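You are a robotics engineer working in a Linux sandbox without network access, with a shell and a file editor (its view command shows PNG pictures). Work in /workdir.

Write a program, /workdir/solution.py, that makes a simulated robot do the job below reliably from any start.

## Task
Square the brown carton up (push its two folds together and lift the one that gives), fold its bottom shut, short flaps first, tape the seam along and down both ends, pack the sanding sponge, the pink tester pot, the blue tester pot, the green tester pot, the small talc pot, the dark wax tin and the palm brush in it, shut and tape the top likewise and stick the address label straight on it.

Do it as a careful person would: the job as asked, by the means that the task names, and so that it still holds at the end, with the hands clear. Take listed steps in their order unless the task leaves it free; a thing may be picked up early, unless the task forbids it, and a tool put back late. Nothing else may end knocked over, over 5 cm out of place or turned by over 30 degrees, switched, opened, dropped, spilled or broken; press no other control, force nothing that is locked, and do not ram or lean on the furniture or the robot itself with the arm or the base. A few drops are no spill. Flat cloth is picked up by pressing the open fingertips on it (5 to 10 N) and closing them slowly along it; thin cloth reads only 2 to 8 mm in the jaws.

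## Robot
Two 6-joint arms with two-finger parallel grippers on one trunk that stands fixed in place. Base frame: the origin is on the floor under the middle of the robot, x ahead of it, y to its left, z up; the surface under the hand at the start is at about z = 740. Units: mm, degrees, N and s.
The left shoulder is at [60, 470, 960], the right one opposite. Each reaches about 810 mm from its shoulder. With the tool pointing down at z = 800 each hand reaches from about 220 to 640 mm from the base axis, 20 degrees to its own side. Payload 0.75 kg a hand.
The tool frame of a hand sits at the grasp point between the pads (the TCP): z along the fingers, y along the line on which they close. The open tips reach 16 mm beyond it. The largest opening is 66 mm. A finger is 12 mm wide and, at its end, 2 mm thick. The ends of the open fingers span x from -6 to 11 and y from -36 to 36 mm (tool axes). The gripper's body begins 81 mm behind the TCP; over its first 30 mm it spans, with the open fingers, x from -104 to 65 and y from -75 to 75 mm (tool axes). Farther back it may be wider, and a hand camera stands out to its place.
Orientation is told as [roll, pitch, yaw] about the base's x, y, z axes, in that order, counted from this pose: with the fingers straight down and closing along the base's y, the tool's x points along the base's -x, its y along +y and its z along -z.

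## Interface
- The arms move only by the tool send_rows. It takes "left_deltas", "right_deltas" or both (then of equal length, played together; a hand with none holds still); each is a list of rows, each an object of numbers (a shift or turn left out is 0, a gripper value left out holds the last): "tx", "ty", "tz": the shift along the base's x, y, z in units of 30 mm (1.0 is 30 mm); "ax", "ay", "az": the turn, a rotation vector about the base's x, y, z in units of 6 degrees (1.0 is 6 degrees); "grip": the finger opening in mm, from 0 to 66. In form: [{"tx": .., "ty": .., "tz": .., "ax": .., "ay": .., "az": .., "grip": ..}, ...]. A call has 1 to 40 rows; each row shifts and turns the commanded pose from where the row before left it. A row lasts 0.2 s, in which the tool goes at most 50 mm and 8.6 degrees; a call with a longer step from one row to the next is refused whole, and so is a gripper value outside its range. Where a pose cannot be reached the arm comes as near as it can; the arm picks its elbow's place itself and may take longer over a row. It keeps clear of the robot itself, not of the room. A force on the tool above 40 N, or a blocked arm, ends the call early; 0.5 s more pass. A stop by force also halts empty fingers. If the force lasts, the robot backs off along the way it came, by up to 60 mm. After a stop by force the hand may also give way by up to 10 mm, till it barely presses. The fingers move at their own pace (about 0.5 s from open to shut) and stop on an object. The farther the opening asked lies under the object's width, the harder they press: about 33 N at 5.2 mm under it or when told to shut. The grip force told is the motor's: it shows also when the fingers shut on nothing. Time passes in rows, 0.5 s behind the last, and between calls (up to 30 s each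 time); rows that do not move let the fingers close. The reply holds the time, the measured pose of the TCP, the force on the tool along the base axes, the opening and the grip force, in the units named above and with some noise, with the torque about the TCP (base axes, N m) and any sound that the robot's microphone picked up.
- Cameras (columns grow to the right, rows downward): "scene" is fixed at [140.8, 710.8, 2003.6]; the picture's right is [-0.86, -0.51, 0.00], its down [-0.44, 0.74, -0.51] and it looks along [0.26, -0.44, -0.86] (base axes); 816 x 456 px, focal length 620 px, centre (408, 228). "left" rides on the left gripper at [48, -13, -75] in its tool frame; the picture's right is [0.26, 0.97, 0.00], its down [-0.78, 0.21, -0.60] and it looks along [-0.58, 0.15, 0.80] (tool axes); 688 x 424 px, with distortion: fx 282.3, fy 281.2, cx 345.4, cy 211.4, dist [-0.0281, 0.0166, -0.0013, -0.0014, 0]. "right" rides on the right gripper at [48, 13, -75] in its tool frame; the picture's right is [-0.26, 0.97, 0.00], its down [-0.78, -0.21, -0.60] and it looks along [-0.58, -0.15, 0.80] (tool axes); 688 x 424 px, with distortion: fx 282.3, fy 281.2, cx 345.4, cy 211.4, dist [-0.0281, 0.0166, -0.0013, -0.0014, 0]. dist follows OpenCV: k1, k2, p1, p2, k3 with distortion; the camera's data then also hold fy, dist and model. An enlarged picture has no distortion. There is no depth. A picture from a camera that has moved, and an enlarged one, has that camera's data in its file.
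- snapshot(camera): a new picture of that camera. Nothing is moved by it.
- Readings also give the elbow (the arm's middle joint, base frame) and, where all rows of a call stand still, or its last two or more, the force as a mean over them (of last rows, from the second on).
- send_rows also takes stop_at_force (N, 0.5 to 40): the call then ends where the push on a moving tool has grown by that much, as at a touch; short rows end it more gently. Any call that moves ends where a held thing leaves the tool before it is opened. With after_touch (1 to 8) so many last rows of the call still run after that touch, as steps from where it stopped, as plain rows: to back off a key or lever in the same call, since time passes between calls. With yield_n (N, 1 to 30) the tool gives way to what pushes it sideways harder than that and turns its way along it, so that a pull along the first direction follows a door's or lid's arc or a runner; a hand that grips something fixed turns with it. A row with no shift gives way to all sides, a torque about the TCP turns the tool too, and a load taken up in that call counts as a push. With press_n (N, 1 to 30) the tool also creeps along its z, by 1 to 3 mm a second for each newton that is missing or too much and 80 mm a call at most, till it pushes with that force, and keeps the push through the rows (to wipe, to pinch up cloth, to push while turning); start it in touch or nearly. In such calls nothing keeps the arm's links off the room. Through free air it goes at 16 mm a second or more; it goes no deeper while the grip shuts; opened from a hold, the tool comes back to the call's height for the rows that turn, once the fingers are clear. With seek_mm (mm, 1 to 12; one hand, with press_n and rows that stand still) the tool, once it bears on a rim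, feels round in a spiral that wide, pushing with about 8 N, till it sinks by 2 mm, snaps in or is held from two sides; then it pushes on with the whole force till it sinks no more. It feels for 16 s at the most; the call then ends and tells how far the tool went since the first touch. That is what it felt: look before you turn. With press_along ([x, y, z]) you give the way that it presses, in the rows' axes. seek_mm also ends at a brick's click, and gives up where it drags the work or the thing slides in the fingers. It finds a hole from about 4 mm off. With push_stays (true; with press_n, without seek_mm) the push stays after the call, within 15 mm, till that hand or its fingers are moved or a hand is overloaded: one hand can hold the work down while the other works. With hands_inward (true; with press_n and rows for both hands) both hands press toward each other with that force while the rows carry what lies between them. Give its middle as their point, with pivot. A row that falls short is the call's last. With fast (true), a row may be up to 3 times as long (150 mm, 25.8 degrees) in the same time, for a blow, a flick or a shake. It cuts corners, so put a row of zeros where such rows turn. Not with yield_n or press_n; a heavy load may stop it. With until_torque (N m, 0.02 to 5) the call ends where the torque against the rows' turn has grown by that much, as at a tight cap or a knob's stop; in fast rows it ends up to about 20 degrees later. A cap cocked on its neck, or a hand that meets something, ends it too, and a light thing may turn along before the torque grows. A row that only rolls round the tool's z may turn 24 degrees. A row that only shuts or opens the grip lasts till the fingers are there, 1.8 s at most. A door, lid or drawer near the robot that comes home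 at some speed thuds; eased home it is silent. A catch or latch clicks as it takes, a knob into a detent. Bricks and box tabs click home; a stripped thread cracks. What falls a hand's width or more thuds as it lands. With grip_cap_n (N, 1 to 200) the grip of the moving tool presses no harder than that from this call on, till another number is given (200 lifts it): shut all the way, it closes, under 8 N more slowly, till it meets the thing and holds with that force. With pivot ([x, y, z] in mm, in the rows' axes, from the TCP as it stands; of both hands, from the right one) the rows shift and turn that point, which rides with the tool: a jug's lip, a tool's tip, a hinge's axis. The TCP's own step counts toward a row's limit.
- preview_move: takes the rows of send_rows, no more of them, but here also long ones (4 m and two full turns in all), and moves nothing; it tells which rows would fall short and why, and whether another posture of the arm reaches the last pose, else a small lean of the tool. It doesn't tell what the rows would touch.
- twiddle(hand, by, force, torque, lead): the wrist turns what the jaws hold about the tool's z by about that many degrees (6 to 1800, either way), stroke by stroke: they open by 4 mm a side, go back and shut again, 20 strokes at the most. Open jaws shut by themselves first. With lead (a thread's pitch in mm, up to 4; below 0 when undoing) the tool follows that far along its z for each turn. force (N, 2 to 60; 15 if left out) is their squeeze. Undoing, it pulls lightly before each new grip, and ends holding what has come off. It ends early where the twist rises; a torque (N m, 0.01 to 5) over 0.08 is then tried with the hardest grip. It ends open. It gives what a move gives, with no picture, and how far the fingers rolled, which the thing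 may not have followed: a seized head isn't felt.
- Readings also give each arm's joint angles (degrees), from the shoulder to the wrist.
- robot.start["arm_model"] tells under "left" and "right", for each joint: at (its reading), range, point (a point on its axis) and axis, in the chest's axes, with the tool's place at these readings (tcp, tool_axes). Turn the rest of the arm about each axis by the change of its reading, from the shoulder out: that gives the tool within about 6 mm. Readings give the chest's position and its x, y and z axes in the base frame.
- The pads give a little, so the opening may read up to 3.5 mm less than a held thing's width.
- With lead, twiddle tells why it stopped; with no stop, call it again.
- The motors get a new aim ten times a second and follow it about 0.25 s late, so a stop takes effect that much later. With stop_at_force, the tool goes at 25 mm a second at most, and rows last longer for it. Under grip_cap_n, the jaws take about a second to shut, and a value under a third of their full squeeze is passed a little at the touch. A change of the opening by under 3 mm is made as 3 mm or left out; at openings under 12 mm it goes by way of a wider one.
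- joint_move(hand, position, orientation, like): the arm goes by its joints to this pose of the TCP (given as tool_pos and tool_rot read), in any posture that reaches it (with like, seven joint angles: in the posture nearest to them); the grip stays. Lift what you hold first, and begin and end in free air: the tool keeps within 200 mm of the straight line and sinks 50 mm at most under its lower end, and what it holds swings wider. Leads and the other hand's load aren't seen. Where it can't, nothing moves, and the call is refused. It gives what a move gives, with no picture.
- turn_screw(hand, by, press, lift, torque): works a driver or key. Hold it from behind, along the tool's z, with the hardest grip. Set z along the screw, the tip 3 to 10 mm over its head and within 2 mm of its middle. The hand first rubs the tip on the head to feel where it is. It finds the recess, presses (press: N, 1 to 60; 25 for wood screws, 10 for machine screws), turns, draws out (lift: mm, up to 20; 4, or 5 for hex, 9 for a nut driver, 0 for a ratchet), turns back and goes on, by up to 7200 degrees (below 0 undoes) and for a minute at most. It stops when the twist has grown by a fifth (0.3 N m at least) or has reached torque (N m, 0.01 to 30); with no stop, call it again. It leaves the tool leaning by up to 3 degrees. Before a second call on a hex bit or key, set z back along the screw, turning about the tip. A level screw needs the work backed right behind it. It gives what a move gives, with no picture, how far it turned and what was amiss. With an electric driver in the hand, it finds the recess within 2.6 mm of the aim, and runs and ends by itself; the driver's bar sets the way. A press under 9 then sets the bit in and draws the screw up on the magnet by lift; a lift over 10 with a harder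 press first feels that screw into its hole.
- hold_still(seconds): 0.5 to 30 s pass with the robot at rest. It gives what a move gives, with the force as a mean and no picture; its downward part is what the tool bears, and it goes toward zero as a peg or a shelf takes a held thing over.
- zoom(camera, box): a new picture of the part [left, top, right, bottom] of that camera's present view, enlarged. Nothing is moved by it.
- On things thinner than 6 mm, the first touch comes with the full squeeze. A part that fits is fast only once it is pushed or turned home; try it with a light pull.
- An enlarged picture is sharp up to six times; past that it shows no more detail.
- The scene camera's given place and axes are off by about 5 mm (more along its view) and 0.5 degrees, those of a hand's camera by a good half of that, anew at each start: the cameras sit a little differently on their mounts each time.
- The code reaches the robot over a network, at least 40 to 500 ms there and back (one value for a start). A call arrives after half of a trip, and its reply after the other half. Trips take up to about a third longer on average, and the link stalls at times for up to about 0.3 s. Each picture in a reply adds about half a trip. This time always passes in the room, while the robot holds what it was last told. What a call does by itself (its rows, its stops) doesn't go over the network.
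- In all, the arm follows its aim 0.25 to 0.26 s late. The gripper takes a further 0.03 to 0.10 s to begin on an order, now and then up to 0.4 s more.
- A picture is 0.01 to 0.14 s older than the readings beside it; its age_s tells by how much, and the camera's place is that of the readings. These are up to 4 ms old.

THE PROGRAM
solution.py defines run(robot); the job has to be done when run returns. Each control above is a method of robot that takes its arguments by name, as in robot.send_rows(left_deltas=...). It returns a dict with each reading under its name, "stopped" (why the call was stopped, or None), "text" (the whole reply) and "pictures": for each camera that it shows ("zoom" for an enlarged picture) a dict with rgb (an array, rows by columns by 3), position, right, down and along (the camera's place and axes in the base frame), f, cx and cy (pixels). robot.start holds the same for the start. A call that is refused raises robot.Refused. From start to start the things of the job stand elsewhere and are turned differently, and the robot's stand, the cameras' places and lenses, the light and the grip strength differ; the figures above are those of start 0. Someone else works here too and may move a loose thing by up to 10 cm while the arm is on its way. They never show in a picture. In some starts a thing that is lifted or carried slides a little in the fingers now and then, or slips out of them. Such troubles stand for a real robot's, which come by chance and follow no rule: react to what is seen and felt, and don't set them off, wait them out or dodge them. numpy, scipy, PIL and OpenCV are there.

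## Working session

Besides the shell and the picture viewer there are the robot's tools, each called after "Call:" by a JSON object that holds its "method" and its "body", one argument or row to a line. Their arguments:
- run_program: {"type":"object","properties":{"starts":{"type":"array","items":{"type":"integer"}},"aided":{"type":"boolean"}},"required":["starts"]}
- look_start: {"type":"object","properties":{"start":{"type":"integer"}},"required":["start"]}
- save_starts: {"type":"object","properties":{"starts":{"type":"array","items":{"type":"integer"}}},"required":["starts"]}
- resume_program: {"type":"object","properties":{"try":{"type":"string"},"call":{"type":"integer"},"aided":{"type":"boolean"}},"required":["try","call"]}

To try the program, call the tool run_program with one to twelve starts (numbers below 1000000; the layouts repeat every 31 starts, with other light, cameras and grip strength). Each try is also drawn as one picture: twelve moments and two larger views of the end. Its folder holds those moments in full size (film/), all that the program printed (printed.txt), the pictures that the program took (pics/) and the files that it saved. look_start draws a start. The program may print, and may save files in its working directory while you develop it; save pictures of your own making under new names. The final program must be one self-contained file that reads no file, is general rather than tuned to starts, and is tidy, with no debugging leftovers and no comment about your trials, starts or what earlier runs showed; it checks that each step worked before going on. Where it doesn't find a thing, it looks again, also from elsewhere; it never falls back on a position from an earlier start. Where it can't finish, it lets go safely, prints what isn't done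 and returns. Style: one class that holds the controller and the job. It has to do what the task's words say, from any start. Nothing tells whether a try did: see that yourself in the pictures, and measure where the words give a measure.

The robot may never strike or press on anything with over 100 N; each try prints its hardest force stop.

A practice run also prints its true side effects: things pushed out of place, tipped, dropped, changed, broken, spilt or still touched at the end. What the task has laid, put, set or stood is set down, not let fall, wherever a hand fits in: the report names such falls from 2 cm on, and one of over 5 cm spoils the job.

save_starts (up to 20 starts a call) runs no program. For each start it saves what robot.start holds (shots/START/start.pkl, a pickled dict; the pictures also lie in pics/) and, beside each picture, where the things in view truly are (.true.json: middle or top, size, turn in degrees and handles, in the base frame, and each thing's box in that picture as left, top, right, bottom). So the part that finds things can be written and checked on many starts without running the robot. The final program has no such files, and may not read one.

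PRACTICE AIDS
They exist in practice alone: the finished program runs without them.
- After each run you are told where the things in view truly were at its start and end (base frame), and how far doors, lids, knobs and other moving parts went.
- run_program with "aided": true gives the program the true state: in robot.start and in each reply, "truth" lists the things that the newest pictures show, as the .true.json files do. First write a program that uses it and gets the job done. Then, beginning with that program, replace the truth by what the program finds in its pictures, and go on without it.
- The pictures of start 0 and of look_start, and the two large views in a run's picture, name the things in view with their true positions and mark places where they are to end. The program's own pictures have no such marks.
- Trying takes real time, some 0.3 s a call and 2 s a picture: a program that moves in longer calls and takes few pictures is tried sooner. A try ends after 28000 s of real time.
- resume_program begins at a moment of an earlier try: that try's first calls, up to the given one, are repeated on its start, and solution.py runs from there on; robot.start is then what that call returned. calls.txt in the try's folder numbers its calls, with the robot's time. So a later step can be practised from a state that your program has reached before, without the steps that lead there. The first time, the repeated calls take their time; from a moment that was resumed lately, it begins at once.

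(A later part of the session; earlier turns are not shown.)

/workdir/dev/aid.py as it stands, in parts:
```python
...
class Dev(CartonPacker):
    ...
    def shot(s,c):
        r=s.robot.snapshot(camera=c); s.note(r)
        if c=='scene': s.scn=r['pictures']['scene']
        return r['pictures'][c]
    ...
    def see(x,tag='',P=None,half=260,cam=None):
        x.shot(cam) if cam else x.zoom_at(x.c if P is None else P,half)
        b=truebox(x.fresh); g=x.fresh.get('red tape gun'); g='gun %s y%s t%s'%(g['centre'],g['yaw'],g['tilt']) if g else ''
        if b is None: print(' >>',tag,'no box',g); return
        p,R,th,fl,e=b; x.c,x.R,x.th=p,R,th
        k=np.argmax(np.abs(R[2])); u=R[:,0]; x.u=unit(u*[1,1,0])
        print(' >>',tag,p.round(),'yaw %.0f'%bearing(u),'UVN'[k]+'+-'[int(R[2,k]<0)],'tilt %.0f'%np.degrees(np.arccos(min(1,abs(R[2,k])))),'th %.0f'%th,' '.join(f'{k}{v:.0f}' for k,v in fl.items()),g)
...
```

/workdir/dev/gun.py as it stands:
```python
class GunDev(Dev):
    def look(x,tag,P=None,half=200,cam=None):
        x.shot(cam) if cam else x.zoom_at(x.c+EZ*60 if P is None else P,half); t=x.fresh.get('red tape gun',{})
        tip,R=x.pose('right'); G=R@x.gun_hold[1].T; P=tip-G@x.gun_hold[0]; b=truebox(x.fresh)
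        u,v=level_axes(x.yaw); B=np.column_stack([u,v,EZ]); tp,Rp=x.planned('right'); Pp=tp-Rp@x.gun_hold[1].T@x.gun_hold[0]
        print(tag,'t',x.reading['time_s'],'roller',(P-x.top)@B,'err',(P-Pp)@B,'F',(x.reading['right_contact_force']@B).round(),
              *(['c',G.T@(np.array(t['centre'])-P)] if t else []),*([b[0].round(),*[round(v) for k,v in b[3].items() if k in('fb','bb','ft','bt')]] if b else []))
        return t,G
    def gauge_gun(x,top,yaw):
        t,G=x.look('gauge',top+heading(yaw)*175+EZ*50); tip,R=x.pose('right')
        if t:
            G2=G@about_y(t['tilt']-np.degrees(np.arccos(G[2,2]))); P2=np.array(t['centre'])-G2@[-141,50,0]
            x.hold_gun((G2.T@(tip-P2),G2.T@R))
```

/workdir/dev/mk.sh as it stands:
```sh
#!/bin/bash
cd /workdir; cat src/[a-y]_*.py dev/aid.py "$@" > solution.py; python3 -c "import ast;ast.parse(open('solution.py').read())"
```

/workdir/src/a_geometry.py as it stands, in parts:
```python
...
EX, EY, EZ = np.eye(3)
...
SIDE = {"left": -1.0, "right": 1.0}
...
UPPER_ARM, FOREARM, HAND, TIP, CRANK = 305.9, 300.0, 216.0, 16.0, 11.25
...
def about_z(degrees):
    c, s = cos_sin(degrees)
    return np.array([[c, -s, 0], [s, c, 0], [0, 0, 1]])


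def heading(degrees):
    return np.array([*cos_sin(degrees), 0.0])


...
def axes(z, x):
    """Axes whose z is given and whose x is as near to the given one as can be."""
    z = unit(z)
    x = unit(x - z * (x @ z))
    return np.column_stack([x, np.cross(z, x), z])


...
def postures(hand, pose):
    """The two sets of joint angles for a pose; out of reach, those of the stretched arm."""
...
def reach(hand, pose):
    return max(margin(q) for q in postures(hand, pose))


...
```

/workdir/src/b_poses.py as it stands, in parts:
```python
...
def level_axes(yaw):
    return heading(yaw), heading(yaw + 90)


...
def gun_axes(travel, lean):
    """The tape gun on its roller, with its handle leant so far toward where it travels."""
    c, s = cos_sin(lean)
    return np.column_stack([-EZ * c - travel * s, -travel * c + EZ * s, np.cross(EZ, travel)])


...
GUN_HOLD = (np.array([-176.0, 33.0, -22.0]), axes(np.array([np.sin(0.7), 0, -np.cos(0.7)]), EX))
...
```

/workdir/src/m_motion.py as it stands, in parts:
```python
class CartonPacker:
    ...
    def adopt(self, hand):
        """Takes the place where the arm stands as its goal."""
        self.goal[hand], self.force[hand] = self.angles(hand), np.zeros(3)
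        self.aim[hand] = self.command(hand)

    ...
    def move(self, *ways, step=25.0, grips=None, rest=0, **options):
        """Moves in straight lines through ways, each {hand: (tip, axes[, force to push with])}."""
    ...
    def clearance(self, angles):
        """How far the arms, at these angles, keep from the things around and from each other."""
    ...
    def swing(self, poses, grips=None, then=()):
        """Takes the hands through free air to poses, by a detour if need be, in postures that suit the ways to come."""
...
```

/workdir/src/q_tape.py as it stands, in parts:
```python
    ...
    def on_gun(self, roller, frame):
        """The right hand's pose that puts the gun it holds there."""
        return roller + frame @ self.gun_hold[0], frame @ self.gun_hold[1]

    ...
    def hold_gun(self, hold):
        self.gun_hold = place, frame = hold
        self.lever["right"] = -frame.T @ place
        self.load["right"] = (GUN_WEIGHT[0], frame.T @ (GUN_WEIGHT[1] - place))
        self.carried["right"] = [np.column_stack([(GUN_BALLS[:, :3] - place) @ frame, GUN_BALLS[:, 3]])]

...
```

View /workdir/tmp/m.png

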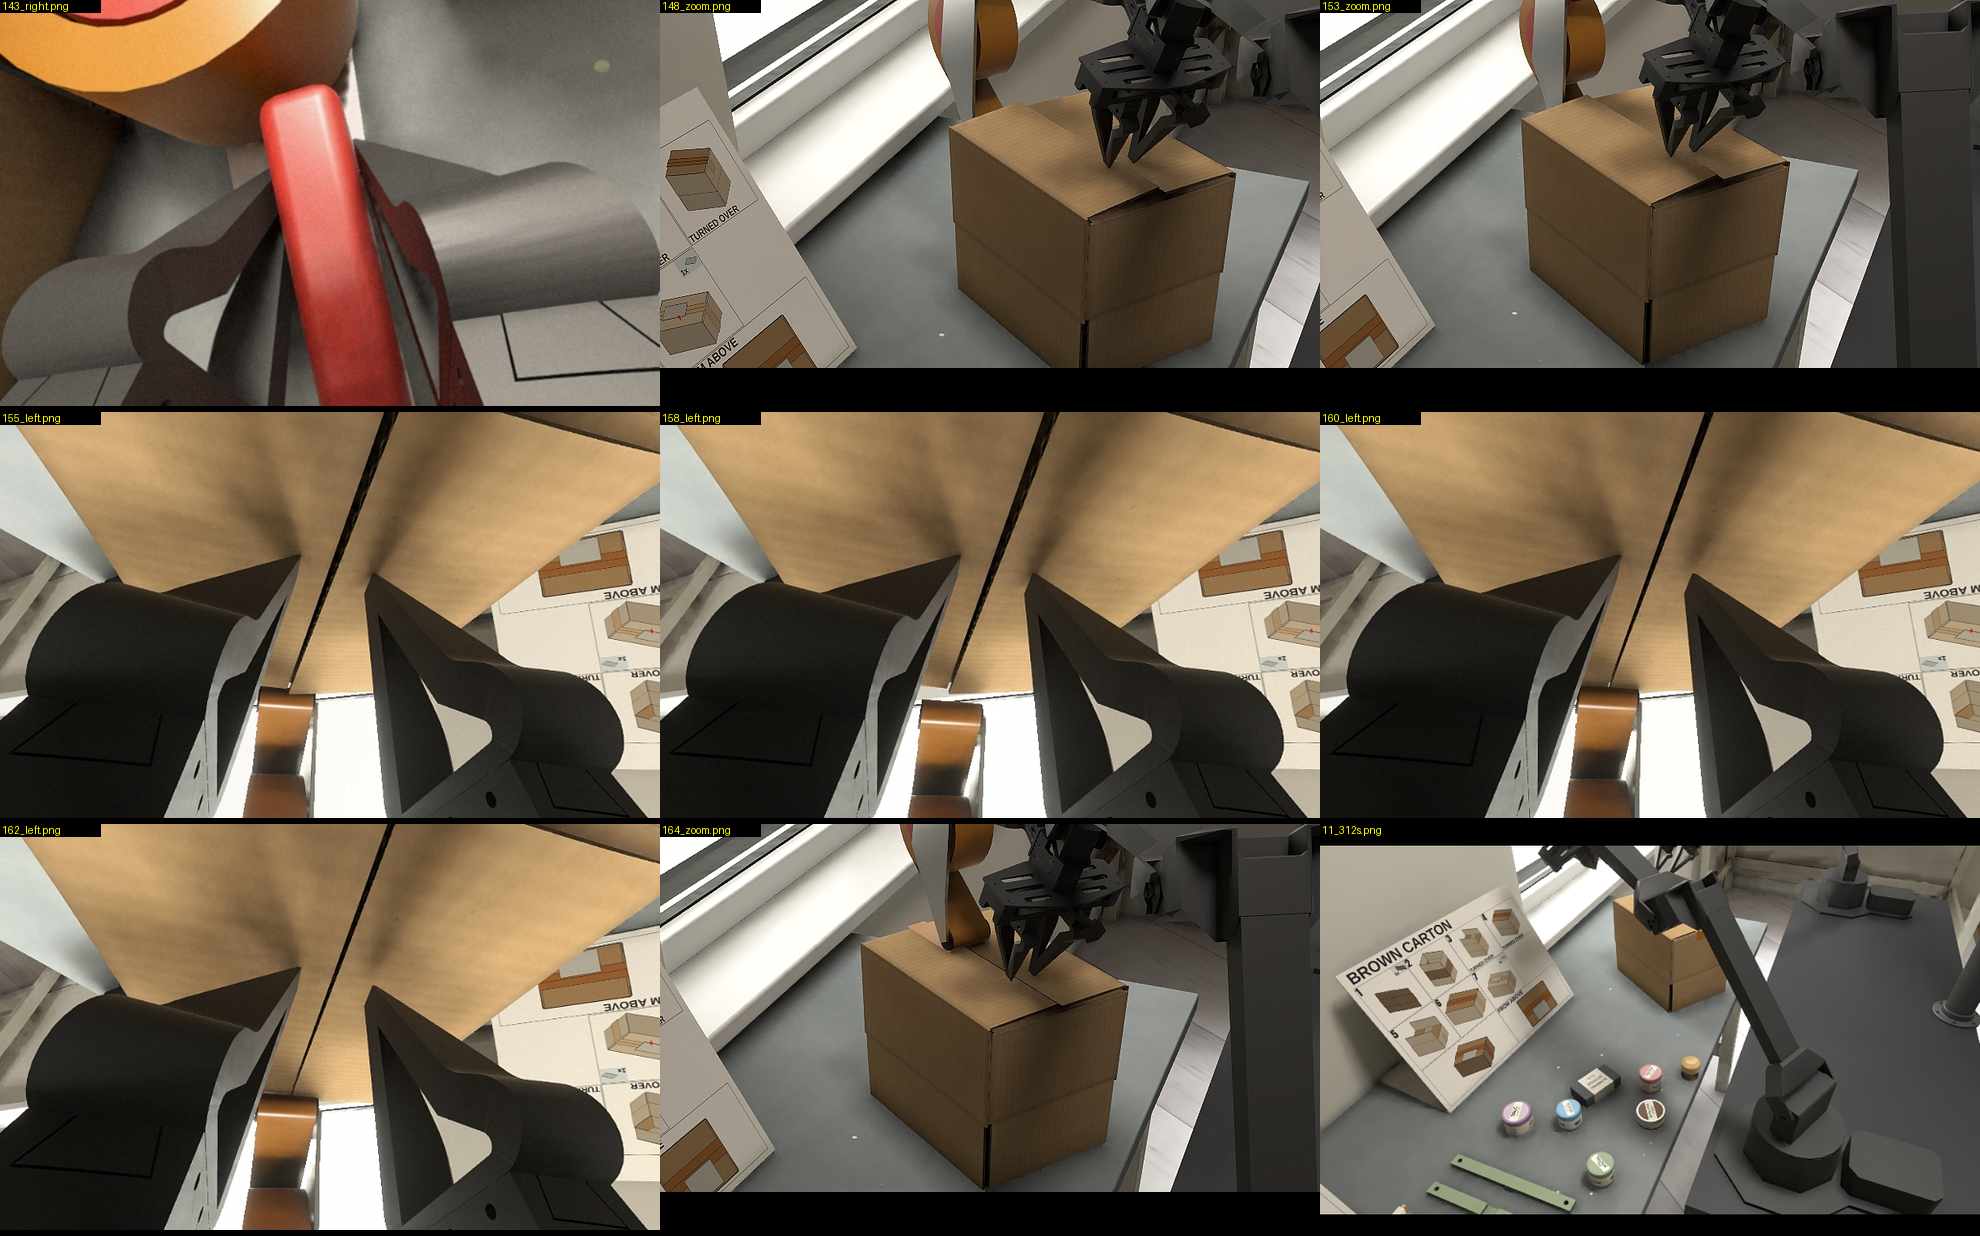

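View /workdir/runs/052_start9/film.png

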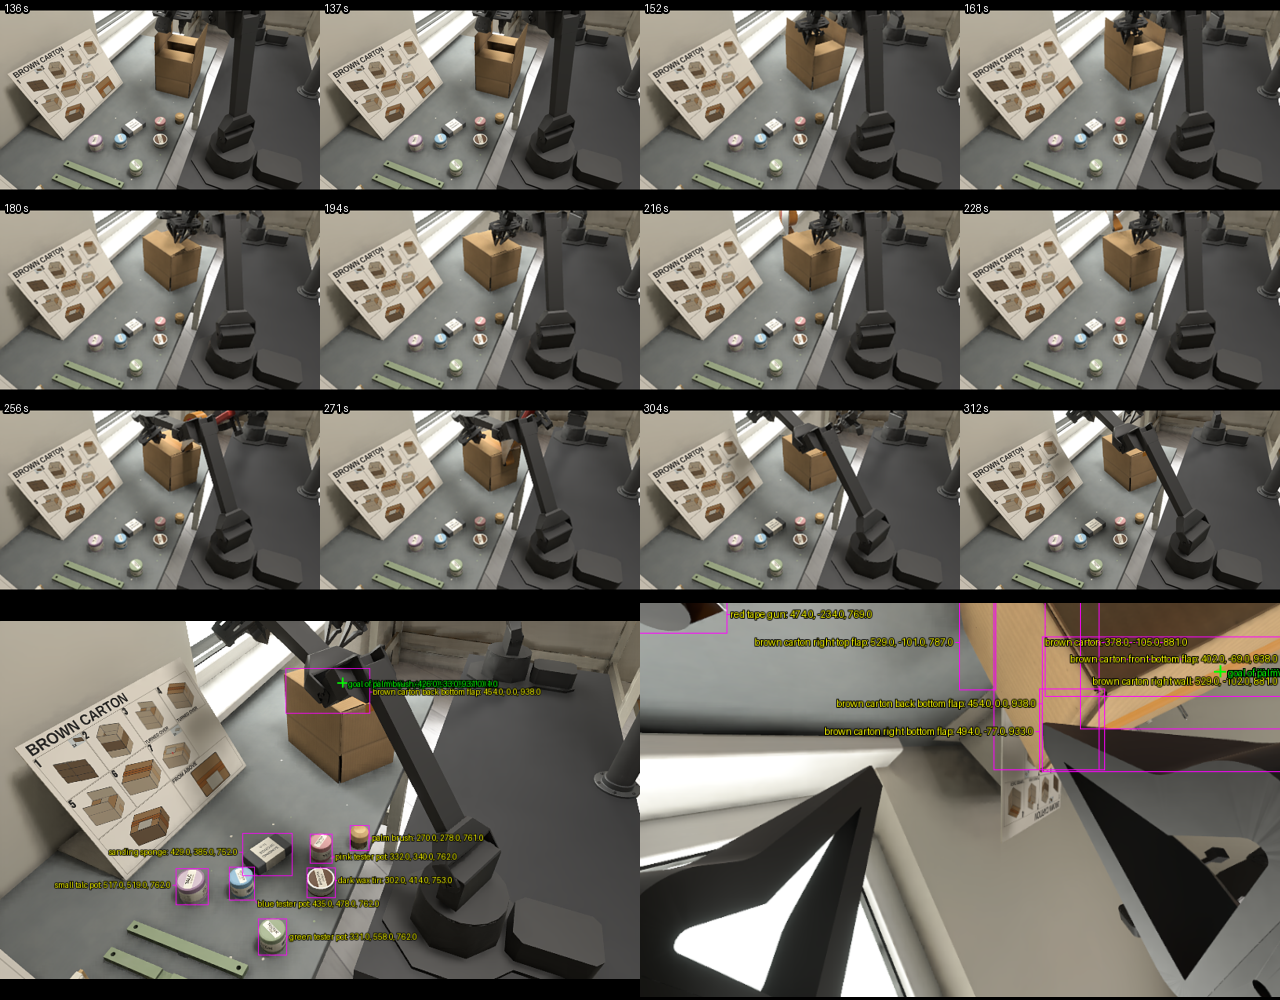

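```bash
cd /workdir; cat runs/052_start9/calls.txt | sed -n 85,182p | tr '\n' ';'; cat dev/an2.py dev/mont.py
```

```text
85 160.0 s send_rows;86 161.3 s send_rows;87 162.5 s send_rows;88 164.0 s send_rows;89 165.2 s send_rows;90 166.5 s send_rows;91 167.7 s send_rows;92 169.0 s send_rows;93 170.4 s send_rows;94 173.3 s send_rows;95 174.8 s send_rows;96 176.3 s send_rows;97 177.6 s send_rows;98 179.0 s send_rows;99 180.3 s send_rows;100 181.6 s send_rows;101 183.7 s send_rows;102 185.1 s send_rows;103 185.2 s zoom;104 194.0 s send_rows;105 196.0 s send_rows;106 196.9 s send_rows;107 199.9 s send_rows;108 200.8 s send_rows;109 201.6 s send_rows;110 203.4 s send_rows;111 204.3 s send_rows;112 205.8 s send_rows;113 206.8 s send_rows;114 208.3 s send_rows;115 208.4 s snapshot;116 210.5 s send_rows;117 216.4 s send_rows;118 217.2 s send_rows;119 217.3 s zoom;120 218.3 s send_rows;121 219.1 s send_rows;122 220.0 s send_rows;123 222.2 s send_rows;124 222.4 s zoom;125 225.5 s send_rows;126 225.6 s snapshot;127 227.8 s send_rows;128 227.9 s snapshot;129 229.2 s send_rows;130 229.4 s snapshot;131 230.5 s send_rows;132 230.6 s snapshot;133 233.4 s send_rows;134 233.5 s zoom;135 235.7 s send_rows;136 236.7 s send_rows;137 238.6 s send_rows;138 242.8 s send_rows;139 250.9 s send_rows;140 251.0 s zoom;141 251.9 s send_rows;142 252.8 s send_rows;143 253.7 s send_rows;144 254.5 s send_rows;145 255.4 s send_rows;146 256.2 s send_rows;147 257.1 s send_rows;148 257.9 s send_rows;149 258.1 s zoom;150 261.6 s send_rows;151 261.7 s zoom;152 264.0 s send_rows;153 264.2 s zoom;154 266.5 s send_rows;155 266.7 s zoom;156 268.8 s send_rows;157 268.9 s zoom;158 271.0 s send_rows;159 271.2 s zoom;160 273.3 s send_rows;161 273.4 s zoom;162 275.4 s send_rows;163 275.5 s zoom;164 277.8 s send_rows;165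 277.9 s zoom;166 280.1 s send_rows;167 280.2 s zoom;168 282.1 s send_rows;169 284.4 s send_rows;170 288.0 s send_rows;171 293.9 s send_rows;172 294.8 s send_rows;173 297.9 s send_rows;174 298.7 s send_rows;175 301.0 s send_rows;176 302.8 s send_rows;177 304.5 s send_rows;178 304.7 s zoom;179 309.6 s send_rows;180 310.8 s send_rows;181 311.7 s send_rows;182 311.8 s snapshot;import sys,pickle,json,cv2,glob; sys.path.insert(0,'dev')
import numpy as np
def proj(c,P):
    d=P-c['position']; z=d@c['along']
    return np.stack([c['cx']+c['f']*(d@c['right'])/z,c['cy']+c['f']*(d@c['down'])/z],-1)
def ortho(c,z,x0,x1,y0,y1,res=2):
    xs=np.arange(x1,x0,-res); ys=np.arange(y1,y0,-res)
    P=np.stack(np.broadcast_arrays(xs[:,None],ys[None,:],z),-1).astype(float)
    uv=proj(c,P).astype(np.float32)
    return cv2.remap(c['rgb'],uv[...,0],uv[...,1],cv2.INTER_LINEAR)
def truth(s):
    T={}
    for f in glob.glob(f'shots/{s}/pics/*.true.json'):
        for t in json.load(open(f))['things']: T[t['name']]=t
    return T
if __name__=='__main__':
  ims=[]
  for s in range(20):
    st=pickle.load(open(f'shots/{s}/start.pkl','rb')); T=truth(s)
    i=T['brown carton inside']; a=np.radians(i['yaw']); u=np.array([np.cos(a),np.sin(a)]); v=np.array([-u[1],u[0]])
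    c=np.array(i['top'][:2])+49.5*v
    im=ortho(st['pictures']['scene'],742.,100,760,-620,660,3.2)
    L=T['address label']['centre']
    out=f"{s:2d} c {c.round()} yaw {i['yaw']} c-L {(c-L[:2]).round()} "
    for k,t in T.items():
        if 'size' in t and 'centre' in t and t['centre'][2]<770 and 'carton' not in k and ('pot' in k or 'tin' in k or 'brush' in k or 'sponge' in k or 'gun' in k):
            d=np.array(t['centre'][:2])-c; U,V=d@u,d@v
            if U>-215 or 'gun' in k: out+=f" {k.split()[-1]}({U:.0f},{V:.0f})"+(f"y{t['yaw']}" if 'gun' in k else '')
    print(out)
    cv2.putText(im,str(s),(5,20),0,0.7,(255,255,0),2); ims.append(im)
  M=np.vstack([np.hstack(ims[i:i+4]) for i in range(0,20,4)])
  cv2.imwrite('tmp/m.png',M[...,::-1])
import sys
from PIL import Image, ImageDraw
def mont(files,out,cols=2,w=None):
    ims=[Image.open(f).convert('RGB') for f in files]
    if w: ims=[i.resize((w,int(i.height*w/i.width)),Image.LANCZOS) for i in ims]
    W=max(i.width for i in ims); H=max(i.height for i in ims)
    rows=(len(ims)+cols-1)//cols
    M=Image.new('RGB',(W*cols,H*rows))
    d=ImageDraw.Draw(M)
    for k,i in enumerate(ims):
        M.paste(i,((k%cols)*W,(k//cols)*H)); 
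        d.rectangle([(k%cols)*W,(k//cols)*H,(k%cols)*W+100,(k//cols)*H+12],fill=(0,0,0))
        d.text(((k%cols)*W+2,(k//cols)*H),files[k].split('/')[-1],fill=(255,255,0))
    M.save(out)
if __name__=='__main__':
    a=sys.argv[1:]; cols=2; w=None
    while a[0].startswith('-'):
        if a[0]=='-c': cols=int(a[1])
        if a[0]=='-w': w=int(a[1])
        a=a[2:]
    mont(a,'/workdir/tmp/m.png',cols,w)
```

```bash
cd /workdir; cat >> src/b_poses.py <<'EOF'


def viewing(hand, eye, target, side):
    """The pose at which a hand's camera, on the given side of the hand, sees the target above the fingers."""
    sight = np.array([-0.30, -0.07 * SIDE[hand], 1.0])
    frame = axes(target - eye, side) @ axes(sight, EX).T
    return eye - frame @ np.array([48.0, 13.0 * SIDE[hand], -75.0 - TIP]), frame
EOF
cat > dev/e.py <<'EOF'
def run(robot):
    x=GunDev(robot,900); x.see('start'); x.top,x.yaw=np.array([428,-34,940.]),-33.5; u,v=level_axes(x.yaw); top=x.top
    x.blocks['carton']=(np.array([428,-34,840.]),about_z(x.yaw),np.array([125,90,100.]))
    if robot.start['time_s']>300:
        T=top+u*120-EZ*40
        best=max(((reach('right',p),p) for a in range(0,360,30) for e in ([90,-120,120],[110,-100,60],[70,-60,160]) for p in [viewing('right',T+u*e[0]+v*e[1]+EZ*e[2],T,heading(a))] if x.clearance({'right':postures('right',p)[0]})>15),key=lambda e:e[0])
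        print(best); x.swing({'right':best[1]},{'right':66}); x.shot('right'); return
    x.hold_gun(GUN_HOLD); x.adopt('right'); x.gauge_gun(top-u*260,x.yaw); x.adopt('right')
    def at(along, up, lean, inward=0.0, down=0.0, aside=0.0):
        return {"right": (*x.on_gun(top + along * u + aside * v + up * EZ, gun_axes(-u, lean)), inward * u - down * EZ)}
    end,level=-135.5,-1; L=58; P=top - u * 130 - EZ * 30
    x.move(at(end, level - 5, L), at(end, level - 14, L, 3), at(end, level - 25, L, 6), step=4, rest=2); x.look('below',P,120)
    for d in (45,65,85): x.move(at(end, level - d, L, 6), step=5, rest=2); x.look(d,P,120)
    for out, lean in ((0, 54),(0, 50),(0,46),(0, 42), (-3, 38), (-7, 34)):
        x.move(at(end + out, level - 85, lean, 4), step=5, rest=2); x.look(lean,P,120)
    x.move(at(end - 40, level - 80, 30), at(end - 50, 50, 10)); x.look('off',P,120)
EOF
dev/mk.sh dev/gun.py dev/e.py
```

```text
(no output)
```

Call:
{"method": "resume_program", "body": {
  "try": "052_start9",
  "call": 182,
  "aided": true
}}

```text
start 9: the program ran to its end; ended at 322 s after 7 calls; force stops 1, the hardest at 40 N; side effects: none; picture: runs/053_start9/film.png
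truly, at the start (base frame, mm): brown carton middle [427.0, 141.0, 742.0], turned -87.0 degrees; sanding sponge middle [427.0, 377.0, 752.0], turned 69.0 degrees; brown carton inside top [377.0, 139.0, 828.0], turned -87.0 degrees; pink tester pot middle [332.0, 340.0, 762.0], turned -96.0 degrees; blue tester pot middle [435.0, 478.0, 762.0], turned 137.0 degrees; green tester pot middle [331.0, 558.0, 762.0], turned 155.0 degrees; small talc pot middle [517.0, 519.0, 762.0], turned -69.0 degrees; dark wax tin middle [302.0, 414.0, 753.0], turned -56.0 degrees; palm brush middle [270.0, 278.0, 761.0], turned 70.0 degrees; address label middle [518.0, -369.0, 815.0], turned -87.0 degrees; brown carton back bottom flap middle [337.0, -34.0, 752.0], turned to 0.0 degrees (shut 90.0, open 0.0); brown carton front bottom flap middle [328.0, 136.0, 742.0], turned to 0.0 degrees (shut 90.0, open 0.0); brown carton left bottom flap middle [330.0, 171.0, 749.0], turned to 0.0 degrees (shut 90.0, open 0.0); brown carton back wall middle [436.0, -28.0, 752.0], turned to 178.0 degrees (shut 90.0, open 0.0); brown carton left wall middle [425.0, 176.0, 749.0], turned to 2.0 degrees (shut 90.0, open 0.0); brown carton back top flap middle [534.0, -23.0, 752.0], turned to 0.0 degrees (shut 90.0, open 0.0)
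truly, at the end (base frame, mm): brown carton middle [377.0, -104.0, 881.0], turned -34.0 degrees; sanding sponge middle [429.0, 385.0, 752.0], turned 67.0 degrees; brown carton inside top [425.0, -32.0, 931.0], turned -34.0 degrees; pink tester pot middle [332.0, 340.0, 762.0], turned -96.0 degrees; blue tester pot middle [435.0, 478.0, 762.0], turned 137.0 degrees; green tester pot middle [331.0, 558.0, 762.0], turned 155.0 degrees; small talc pot middle [517.0, 519.0, 762.0], turned -69.0 degrees; dark wax tin middle [302.0, 414.0, 753.0], turned -56.0 degrees; palm brush middle [270.0, 278.0, 761.0], turned 70.0 degrees; brown carton right bottom flap middle [493.0, -76.0, 933.0], turned to 90.1 degrees (shut 90.0, open 0.0); brown carton right wall middle [528.0, -100.0, 881.0], turned to 88.3 degrees (shut 90.0, open 0.0); brown carton front bottom flap middle [401.0, -68.0, 938.0], turned to 88.5 degrees (shut 90.0, open 0.0); brown carton back bottom flap middle [453.0, 2.0, 938.0], turned to 88.5 degrees (shut 90.0, open 0.0); brown carton right top flap middle [528.0, -100.0, 787.0], turned to 1.2 degrees (shut 90.0, open 0.0); red tape gun middle [468.0, -234.0, 769.0], turned 0.0 degrees; brown carton back wall middle [477.0, 38.0, 881.0], turned to 91.7 degrees (shut 90.0, open 0.0)
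truly, parts that move: brown carton back bottom flap turns from 90 (shut) to 0 (open) degrees: 0 at the start, 0 to 88.6 on the way, 88.5 at the end; brown carton front bottom flap turns from 90 (shut) to 0 (open) degrees: 0 at the start, -1.4 to 90.4 on the way, 88.5 at the end; brown carton left bottom flap turns from 90 (shut) to 0 (open) degrees: 0 at the start, 0 to 92.8 on the way, 92.6 at the end; brown carton back wall turns from 90 (shut) to 0 (open) degrees: 178 at the start, 91.3 to 178 on the way, 91.7 at the end; brown carton left wall turns from 90 (shut) to 0 (open) degrees: 2 at the start, 2 to 88.7 on the way, 88.3 at the end; brown carton back top flap turns from 90 (shut) to 0 (open) degrees: 0 at the start, 0 to 0 on the way, 0 at the end; brown carton right bottom flap turns from 90 (shut) to 0 (open) degrees: 90.2 at the start, 90 to 90.8 on the way, 90.1 at the end; brown carton right wall turns from 90 (shut) to 0 (open) degrees: 88.3 at the start, 87.7 to 88.3 on the way, 88.3 at the end
 >> start [427. -33. 881.] yaw -34 V- tilt 0 th 88 fb88 bb88 rb90 rt1 gun [468.0, -234.0, 769.0] y0.0 t0
(50.96609098625771, (array([ 511.5, -171.7,  956.9]), array([[ 0.9,  0.3,  0.2],
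       [ 0. , -0.6,  0.8],
       [ 0.4, -0.7, -0.6]])))
```

Call:
{"method": "resume_program", "body": {
  "try": "052_start9",
  "call": 148,
  "aided": true
}}

```text
start 9: the program ran to its end; ended at 290 s after 26 calls; force stops 2, the hardest at 40 N; side effects: kit carton is still touched; kit gun is still touched; picture: runs/054_start9/film.png
truly, at the start (base frame, mm): brown carton middle [427.0, 141.0, 742.0], turned -87.0 degrees; sanding sponge middle [427.0, 377.0, 752.0], turned 69.0 degrees; brown carton inside top [377.0, 139.0, 828.0], turned -87.0 degrees; pink tester pot middle [332.0, 340.0, 762.0], turned -96.0 degrees; blue tester pot middle [435.0, 478.0, 762.0], turned 137.0 degrees; green tester pot middle [331.0, 558.0, 762.0], turned 155.0 degrees; small talc pot middle [517.0, 519.0, 762.0], turned -69.0 degrees; dark wax tin middle [302.0, 414.0, 753.0], turned -56.0 degrees; palm brush middle [270.0, 278.0, 761.0], turned 70.0 degrees; address label middle [518.0, -369.0, 815.0], turned -87.0 degrees; brown carton back bottom flap middle [337.0, -34.0, 752.0], turned to 0.0 degrees (shut 90.0, open 0.0); brown carton front bottom flap middle [328.0, 136.0, 742.0], turned to 0.0 degrees (shut 90.0, open 0.0); brown carton left bottom flap middle [330.0, 171.0, 749.0], turned to 0.0 degrees (shut 90.0, open 0.0); brown carton back wall middle [436.0, -28.0, 752.0], turned to 178.0 degrees (shut 90.0, open 0.0); brown carton left wall middle [425.0, 176.0, 749.0], turned to 2.0 degrees (shut 90.0, open 0.0); brown carton back top flap middle [534.0, -23.0, 752.0], turned to 0.0 degrees (shut 90.0, open 0.0)
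truly, at the end (base frame, mm): brown carton middle [252.0, -88.0, 880.0], turned -46.0 degrees; sanding sponge middle [429.0, 385.0, 752.0], turned 67.0 degrees; brown carton inside top [309.0, -35.0, 943.0], turned -46.0 degrees; pink tester pot middle [332.0, 340.0, 762.0], turned -96.0 degrees; blue tester pot middle [435.0, 478.0, 762.0], turned 137.0 degrees; green tester pot middle [331.0, 558.0, 762.0], turned 155.0 degrees; small talc pot middle [517.0, 519.0, 762.0], turned -69.0 degrees; dark wax tin middle [302.0, 414.0, 753.0], turned -56.0 degrees; palm brush middle [270.0, 278.0, 761.0], turned 70.0 degrees; address label middle [518.0, -369.0, 815.0], turned -87.0 degrees; red tape gun middle [281.0, 36.0, 1130.0], turned -102.0 degrees; brown carton back wall middle [376.0, 30.0, 908.0], turned to 89.9 degrees (shut 90.0, open 0.0); brown carton back bottom flap middle [343.0, -2.0, 986.0], turned to 49.1 degrees (shut 90.0, open 0.0); brown carton right bottom flap middle [363.0, -92.0, 945.0], turned to 90.1 degrees (shut 90.0, open 0.0); brown carton back top flap middle [388.0, 42.0, 811.0], turned to -0.8 degrees (shut 90.0, open 0.0); brown carton right top flap middle [408.0, -105.0, 800.0], turned to 1.2 degrees (shut 90.0, open 0.0)
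truly, parts that move: brown carton back bottom flap turns from 90 (shut) to 0 (open) degrees: 0 at the start, 0 to 90.7 on the way, 49.1 at the end; brown carton front bottom flap turns from 90 (shut) to 0 (open) degrees: 0 at the start, -1.4 to 90.9 on the way, 44.3 at the end; brown carton left bottom flap turns from 90 (shut) to 0 (open) degrees: 0 at the start, 0 to 104.6 on the way, 96.8 at the end; brown carton back wall turns from 90 (shut) to 0 (open) degrees: 178 at the start, 89.6 to 178 on the way, 89.9 at the end; brown carton left wall turns from 90 (shut) to 0 (open) degrees: 2 at the start, 2 to 90.4 on the way, 90.4 at the end; brown carton back top flap turns from 90 (shut) to 0 (open) degrees: 0 at the start, -0.8 to 0 on the way, -0.8 at the end; brown carton right bottom flap turns from 90 (shut) to 0 (open) degrees: 90.2 at the start, 90 to 98.6 on the way, 90.1 at the end; brown carton right wall turns from 90 (shut) to 0 (open) degrees: 88.3 at the start, 87.7 to 90.2 on the way, 90.1 at the end
 >> start [423. -34. 881.] yaw -33 V- tilt 0 th 90 fb54 bb76 lb93 rb90 gun [440.0, -21.0, 1113.0] y-29.0 t96
gauge t 254.4 roller [ 29.8 -26.6  33.7] err [0. 0. 0.] F [  8. -12.  -9.] c [-134.4   57.1  -27.3] [423. -34. 881.] 54 76
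  !! stopped 260.0 stopped in row 22 (right hand): the arm was blocked; the commanded pose is now the measured one
below t 260.0 roller [47.9 16.4 33.5] err [0. 0. 0.] F [-2.  5.  1.] c [-138.9   48.5   -1.6] [424. -33. 881.] 54 78
45 t 271.8 roller [-90.3   8.4  -3.5] err [45.2  8.4 42.5] F [ 8. -9.  8.] c [-139.    52.7   -1.5] [425. -32. 881.] 53 90
65 t 274.0 roller [-97.5  11.4 -16.2] err [38.  11.4 49.8] F [-4.  4. 15.] c [-139.5   57.    -1. ] [424. -32. 881.] 53 90
85 t 276.1 roller [-101.9   11.1  -37.5] err [33.6 11.1 48.5] F [-3.  4. 14.] c [-139.2   59.3    2. ] [422. -37. 881.] 45 90
54 t 278.0 roller [-105.1   13.3  -37.2] err [30.4 13.3 48.8] F [-9. 11. 10.] c [-139.5   60.5    2.8] [421. -37. 881.] 45 90
50 t 279.8 roller [-107.8   14.3  -36.1] err [27.7 14.3 49.9] F [-9. 10. 12.] c [-139.9   60.7    3. ] [421. -37. 881.] 45 90
46 t 281.7 roller [-109.8   15.3  -34.8] err [25.7 15.3 51.2] F [-8. 10. 12.] c [-140.7   61.3    3.1] [421. -37. 881.] 45 90
42 t 283.6 roller [-111.5   16.6  -32.9] err [24.  16.6 53.1] F [-8.  6. 15.] c [-140.8   61.9    3. ] [421. -37. 881.] 45 91
38 t 285.4 roller [-113.8   18.1  -31.1] err [24.7 18.1 54.9] F [-8.  8. 17.] c [-141.3   62.1    4. ] [421. -37. 881.] 44 91
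34 t 287.1 roller [-116.5   20.3  -30.3] err [26.  20.3 55.7] F [-9.  7. 19.] c [-141.1   62.9    4.8] [421. -37. 881.] 44 91
off t 289.8 roller [-187.3   -1.4   44.5] err [-1.8 -1.4 -5.5] F [  7. -14. -15.] c [-139.    49.9   21.9] [315. -29. 894.] 49 -1
```

```bash
cd /workdir; ls runs/053_start9/pics runs/054_start9/pics | tr '\n' ' '; python3 dev/mont.py -c 2 -w 800 runs/053_start9/pics/*right.png runs/054_start9/film/00*.png;  sed -n 135,150p runs/054_start9/calls.txt
```

```text
runs/053_start9/pics: 218_right.json 218_right.png 219_scene.json 219_scene.png 220_zoom.json 220_zoom.png 225_right.json 225_right.png  runs/054_start9/pics: 181_scene.json 181_scene.png 182_zoom.json 182_zoom.png 183_zoom.json 183_zoom.png 185_zoom.json 185_zoom.png 189_zoom.json 189_zoom.png 191_zoom.json 191_zoom.png 193_zoom.json 193_zoom.png 195_zoom.json 195_zoom.png 197_zoom.json 197_zoom.png 199_zoom.json 199_zoom.png 202_zoom.json 202_zoom.png 204_zoom.json 204_zoom.png 206_zoom.json 206_zoom.png 208_zoom.json 208_zoom.png 135 234.5 s send_rows
136 235.6 s send_rows
137 237.4 s send_rows
138 241.7 s send_rows
139 247.2 s send_rows
140 247.4 s zoom
141 248.3 s send_rows
142 249.2 s send_rows
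143 250.0 s send_rows
144 250.9 s send_rows
145 251.7 s send_rows
146 252.6 s send_rows
147 253.4 s send_rows
148 254.4 s send_rows
149 254.5 s snapshot
150 254.7 s zoom
```

View /workdir/tmp/m.png

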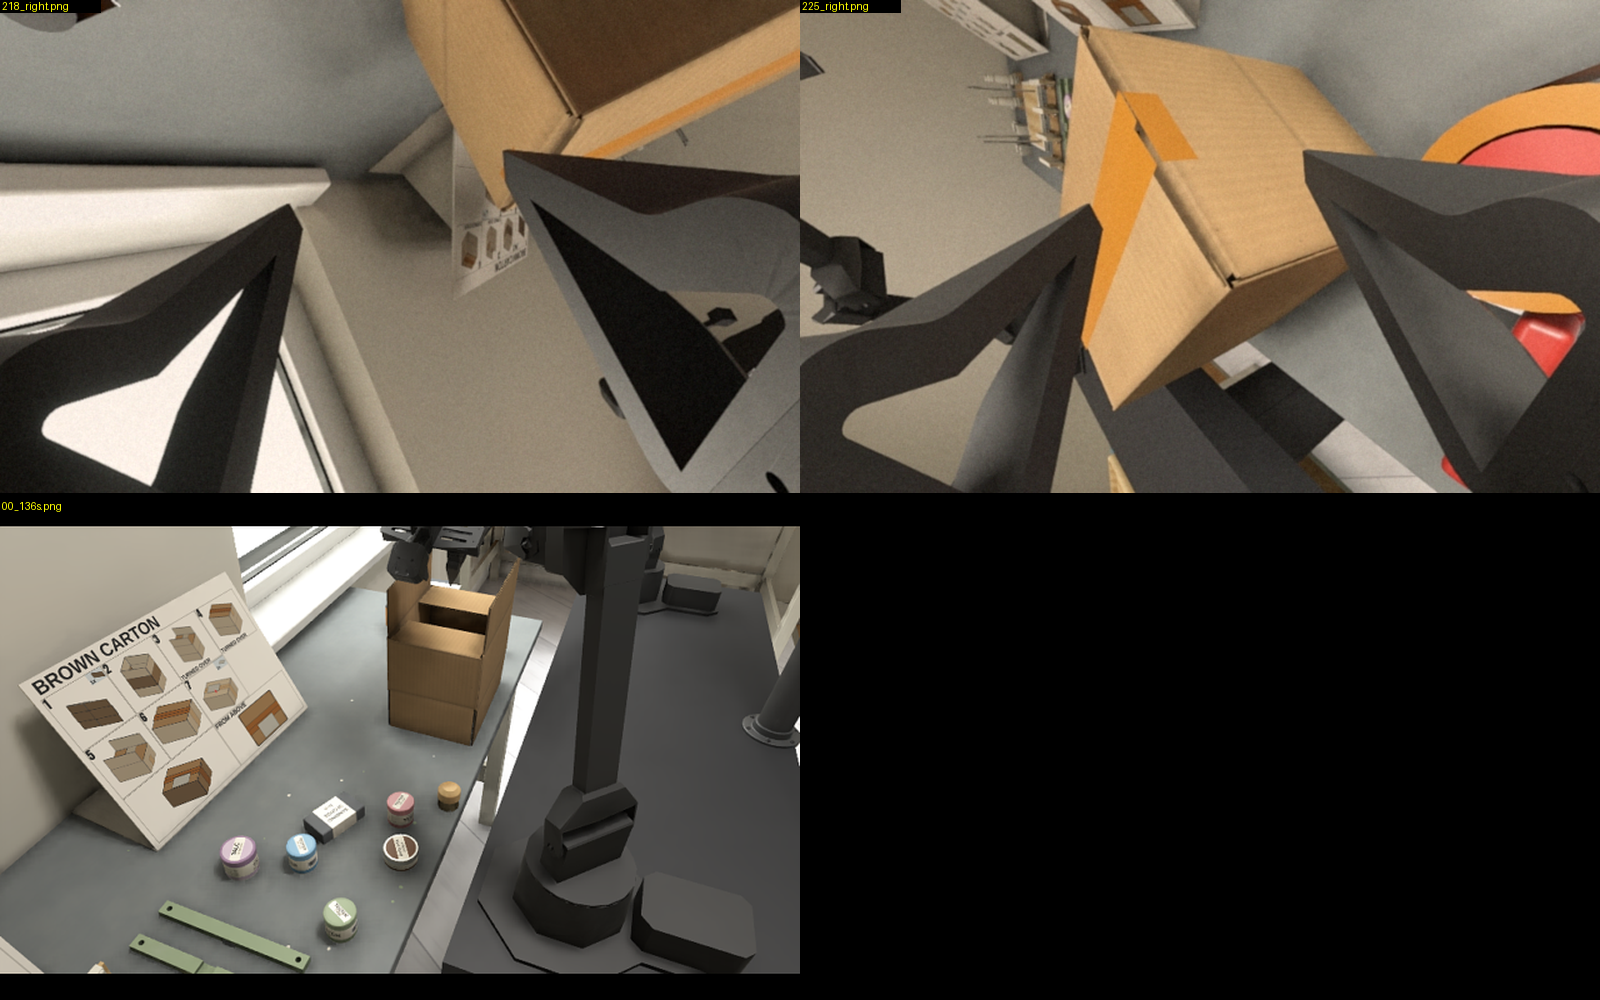

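```bash
cd /workdir; for r in 047 048 050 051; do echo == $r; cat runs/${r}_start9/printed.txt | cut -c1-170 | head -24; done; grep -n "def tape" -A22 runs/051_start9/solution.py | cut -c1-200
```

```text
== 047
 >> start [425.   3. 881.] yaw -31 V- tilt 0 th 88 fb89 bb86 lb93 gun [472.0, -253.0, 948.0] y2.0 t3
[ 39.3  -1.9 126.7 131.  -31.   74.7]
  !! stopped 222.3 stopped in row 29 (right hand): the arm was blocked; the commanded pose is now the measured one
[  33.6   30.    57.1 -161.4  -44.9  142.8]
upright t 229.1 roller [170.    1.  -57.7] err [ 1.4  1.8 -2.8] F [3.1 7.3 0. ] c [-142.4   56.    -3.8] -46.0 89 [400.  -0. 880.] {'fb': 87, 'bb': 83} []
  fit [-178.9   26.   -21.7] [ 0.6 -0.  -0.8]
down t 231.9 roller [161.1  -0.4 -60.1] err [ 0.4 -0.6 -0.1] F [ 2.3  2.8 -8.9] c [-141.5   50.2    0.3] -36.0 90 [400.  -0. 880.] {'fb': 86, 'bb': 83} []
press t 234.8 roller [124.    6.8 -53.6] err [-16.1   4.8   6.3] F [ 9.5 17.7 -1.7] c [-140.    52.    -3.1] -7.0 95 [400.  -0. 880.] {'fb': 86, 'bb': 82} []
edge t 237.3 roller [110.4   9.8  15.9] err [-27.2   4.8  16.3] F [ -3.8 -13.2 -10.6] c [-139.7   52.1   -3.5] -1.0 96 [400.  -0. 880.] {'fb': 86, 'bb': 82} []
top t 240.1 roller [115.1  -8.1   3.5] err [17.5 -2.5 -9.7] F [ 9.1 19.4  3.4] c [-139.8   51.8   -4.2] -20.0 93 [400.  -0. 880.] {'fb': 86, 'bb': 82} []
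  !! limit right [  47.1   20.6   60.4 -176.2  -47.8  162.3]
55 t 242.1 roller [95.  -9.9  4.8] err [28.3 -4.4 -8.7] F [ 9.1 17.9  3.8] c [-139.7   53.7   -4.4] -22.0 93 [396.   3. 880.] {'fb': 86, 'bb': 82} []
 t 242.1 roller [95.  -9.9  4.8] err [28.3 -4.4 -8.7] F [ 9.1 17.9  3.8] c [-140.9   53.1   -3.9] -22.0 93 [395.   3. 880.] {'fb': 86, 'bb': 82} []
== 048
 >> start [425.   4. 881.] yaw -31 V- tilt 0 th 88 fb90 bb88 lb93 rb91 
gripped t 214.1 roller [ 289.3 -144.3 -175.2] err [-2.  -5.1 -2.9] F [ 0.9  5.5 -0.2] c [-129.2   45.8    4.5] 3.0 0 [425.   3. 881.] {'fb': 90, 'bb': 87} []
high t 218.0 roller [ 307.2 -166.8    0.3] err [-0.2 -0.2  1.8] F [-2.3 -6.7 -1.9] c [-132.4   42.3   -3.6] 0.0 4 [425.   3. 881.] {'fb': 89, 'bb': 86} []
[  40.2    0.   126.5  -52.    30.5 -101.8]
[ 33.8  29.6  57.9  18.6  44.5 -37.3]
upright t 224.9 roller [168.9   0.7 -55.3] err [-0.6  0.7 -0.3] F [ -7.2 -13.4  -8. ] c [-141.8   50.2   -3. ] -17.0 92 [425.   3. 881.] {'fb': 88, 'bb': 85} []
  fit [-178.4   29.8  -22.3] [ 0.7 -0.  -0.7]
down t 227.9 roller [159.2   0.9 -64.9] err [-0.1  1.8 -5. ] F [ 8.8 18.9 -0.3] c [-141.6   49.2   -0.4] -31.0 90 [425.   3. 881.] {'fb': 88, 'bb': 85} []
press t 230.8 roller [140.    3.7 -57.5] err [-2.7  3.   2.3] F [ 9.7 11.8 -3.7] c [-141.1   49.6    0. ] -27.0 90 [425.   3. 881.] {'fb': 88, 'bb': 85} []
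edge t 233.2 roller [124.4  10.5  15.3] err [-16.5   4.8  15.7] F [ -3.1 -15.   -9.7] c [-141.4   45.7   -1.6] -18.0 92 [420.   6. 881.] {'fb': 87, 'bb': 85} []
top t 236.1 roller [127.8  -7.7   3.3] err [26.2 -2.1 -9.9] F [11.6 19.9  4.5] c [-140.8   50.4    0.5] -36.0 89 [420.   6. 881.] {'fb': 87, 'bb': 84} []
55 t 238.0 roller [107.   -9.7   4.6] err [35.7 -3.7 -9.1] F [11.  18.   4.4] c [-140.3   53.8   -0.1] -32.0 90 [417.   8. 881.] {'fb': 87, 'bb': 84} []
 t 238.0 roller [107.   -9.7   4.6] err [35.7 -3.7 -9.1] F [11.  18.   4.4] c [-140.3   53.8   -0.1] -32.0 90 [417.   8. 881.] {'fb': 87, 'bb': 84} []
== 050
 >> start [425.   4. 881.] yaw -31 V- tilt 0 th 88 fb90 bb88 lb93 rb91 
gripped t 214.9 roller [ 288.9 -146.5 -175.1] err [-2.9 -4.8 -2.7] F [ 1.8  5.6 -0.8] c [-130.7   45.4    4.3] 2.0 0 [425.   3. 881.] {'fb': 90, 'bb': 87} []
high t 218.9 roller [ 307.7 -168.6   -0.2] err [ 0.1 -0.2  0.9] F [-2.7 -7.3 -2.6] c [-133.7   42.5   -2.7] 0.0 4 [425.   3. 881.] {'fb': 89, 'bb': 86} []
upright t 226.7 roller [170.7   1.3 -55.7] err [ 1.6  2.  -0.8] F [3.  4.6 0.2] c [-143.5   48.8   -3.3] -15.0 92 [425.   3. 881.] {'fb': 88, 'bb': 85} []
  fit [-176.7   31.2  -22.1] [ 0.7  0.  -0.7]
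press t 232.1 roller [139.8   6.  -45.6] err [-2.9  2.5 16.6] F [ 9.5 13.5 -3.5] c [-139.8   51.1    0.2] -22.0 91 [425.   3. 881.] {'fb': 88, 'bb': 84} []
edge t 236.2 roller [114.8   6.6  40.1] err [ 0.5  2.7 14.5] F [ 7.5 23.6  7.3] c [-136.9   51.1    0. ] -10.0 94 [425.   3. 881.] {'fb': 87, 'bb': 84} []
top t 239.3 roller [77.3  6.1 19.1] err [-10.8   4.9   7.2] F [3.8 9.8 4. ] c [-135.7   51.2    0.3] -15.0 92 [425.   4. 881.] {'fb': 88, 'bb': 88} []
50 t 241.6 roller [39.9  5.  19.1] err [-13.1   4.2   7.2] F [ 3.8 15.2  8.5] c [-135.5   52.6    0.2] -16.0 92 [425.   4. 881.] {'fb': 88, 'bb': 88} []
 t 241.6 roller [39.9  5.  19.1] err [-13.1   4.2   7.2] F [ 3.8 15.2  8.5] c [-135.5   52.6    0.2] -16.0 92 [425.   4. 881.] {'fb': 88, 'bb': 88} []
free t 246.9 roller [38.2  4.7 19. ] err [-14.    3.7   7.1] F [1.5 9.9 4.5] c [-135.6   53.     0.1] -16.0 92 [425.   3. 881.] {'fb': 88, 'bb': 88} []
side t 249.8 roller [38.1  4.5 19. ] err [-14.2   3.5   7.1] F [1.6 7.8 3.8] c [-135.7   52.2    0.4] -16.0 92 [425.   4. 881.] {'fb': 88, 'bb': 88} []
0 t 252.9 roller [-13.1   6.   19.3] err [-15.8   3.4   7.3] F [ 1.  10.2  5.5] c [-135.3   53.6    0.1] -19.0 93 [425.   4. 881.] {'fb': 88, 'bb': 88} []
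-60 t 256.3 roller [-69.    2.1  19.4] err [-14.5   0.9   6.3] F [  3.8 -11.8  -4.7] c [-133.9   54.8    0.4] -24.0 92 [425.   4. 881.] {'fb': 88, 'bb': 88} []
-118 t 260.0 roller [-140.6   -1.1    8.6] err [-23.9  -1.9  -3.8] F [ 4.  -9.8 -6.1] c [-133.2   55.6   -0.5] -27.0 91 [425.   4. 881.] {'fb': 88, 'bb': 88} []
corner t 265.7 roller [-96.4   9.2  14.6] err [25.1  6.3 33.6] F [  6.2 -11.    2.1] c [-131.5   55.4    0.3] -29.0 92 [425.   4. 881.] {'fb': 88, 'bb': 88} []
down t 268.4 roller [-91.3  13.2  -4. ] err [24.4  8.  43.1] F [-2.6  4.3  9.4] c [-135.4   60.2    0.2] -29.0 88 [425.   4. 881.] {'fb': 88, 'bb': 88} []
(-134, -64, 35) t 271.6 roller [-93.5  16.5  -1.1] err [19.1  5.4 52.2] F [-8.6  9.  10.5] c [-137.2   62.4    0.4] -27.0 89 [426.   4. 881.] {'fb': 88, 'bb': 88} []
t position: [-0.1, -0.1, 960.0]
chest axes: [[1.0, 0.0, 0.0001], [0.0, 1.0, 0.0], [-0.0001, 0.0, 1.0]]
heard: rip
stops so far: 4, the hardest at 40 N
(-138, -64, 20) t 274.7 roller [-121.7   19.8    5.3] err [-2.3 -0.6 66.4] F [-8.9  5.7 15.5] c [-139.5   63.7   -0.6] -21.0 91 [426.   5. 880.] {'fb': 88, 'bb': 88} []
[-0.2, -0.1, 960.0]
== 051
 >> start [425.   4. 881.] yaw -31 V- tilt 0 th 88 fb90 bb88 lb93 rb91 
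['stopped', 'text', 'time_s', 'left_tool_pos', 'left_tool_rot', 'left_contact_force', 'left_wrist_torque', 'left_finger_gap', 'left_gripper_force', 'left_joint angles', '
gripped t 212.1 roller [ 290.  -151.8 -177.2] err [-5.1 -4.2 -1.7] F [ 0.7  2.7 -0.6] c [-129.2   45.5    5.5] [425.   3. 881.] 90 87
high t 216.1 roller [ 311.6 -175.8   -4.8] err [0.1 0.  0.4] F [-3.1 -7.2 -3.3] c [-133.    42.5   -1.8] [425.   3. 881.] 89 86
upright t 223.0 roller [169.3   0.3 -54.4] err [-0.2  0.7  0.6] F [ -7.1 -14.8  -8.3] c [-141.    49.5   -5.2] [425.   3. 881.] 88 85
  fit [-177.7   30.5  -22.9] [ 0.7  0.  -0.7]
press t 228.2 roller [139.2  -4.1 -72.7] err [ 4.1 -1.5 -7. ] F [ 9.9 14.5 -3.1] c [-140.9   50.5   -0.1] [425.   3. 881.] 88 85
  ~ 233.1 heard: rip
edge t 233.1 roller [116.8  -1.7  19. ] err [ 3.8  0.  -5.2] F [ 8.2 22.2  7.3] c [-140.3   51.6    1.5] [425.   3. 881.] 87 84
  ~ 236.0 heard: snap, rip, rip
top t 236.0 roller [87.1 -0.9 10.7] err [ 1.9 -1.1 -1.3] F [ 5.7 14.3 12. ] c [-140.5   50.9    1. ] [425.   3. 881.] 90 90
  ~ 238.2 heard: rip
50 t 238.2 roller [53.3 -1.9 10.8] err [ 2.3 -2.3 -1.2] F [ 3.1 10.6  9.3] c [-140.2   51.6    0.4] [425.   3. 881.] 90 90
  ~ 253.9 heard: rip, rip, rip, rip
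-90 t 253.9 roller [-90.5  -4.2   8.6] err [-2.8 -2.5 -5.7] F [  8.5 -13.   -2.1] c [-137.2   53.8    0.5] [425.   4. 881.] 90 90
  ~ 255.0 heard: rip
-95 [-94.8   8.6]
-99 [-99.4   8.7]
-103 [-103.8    8.8]
-107 [-106.8    8.8]
  ~ 258.4 heard: rip
-111 [-111.6    8.7]
-115 [-114.7    8.8]
-119 [-119.5    8.9]
```

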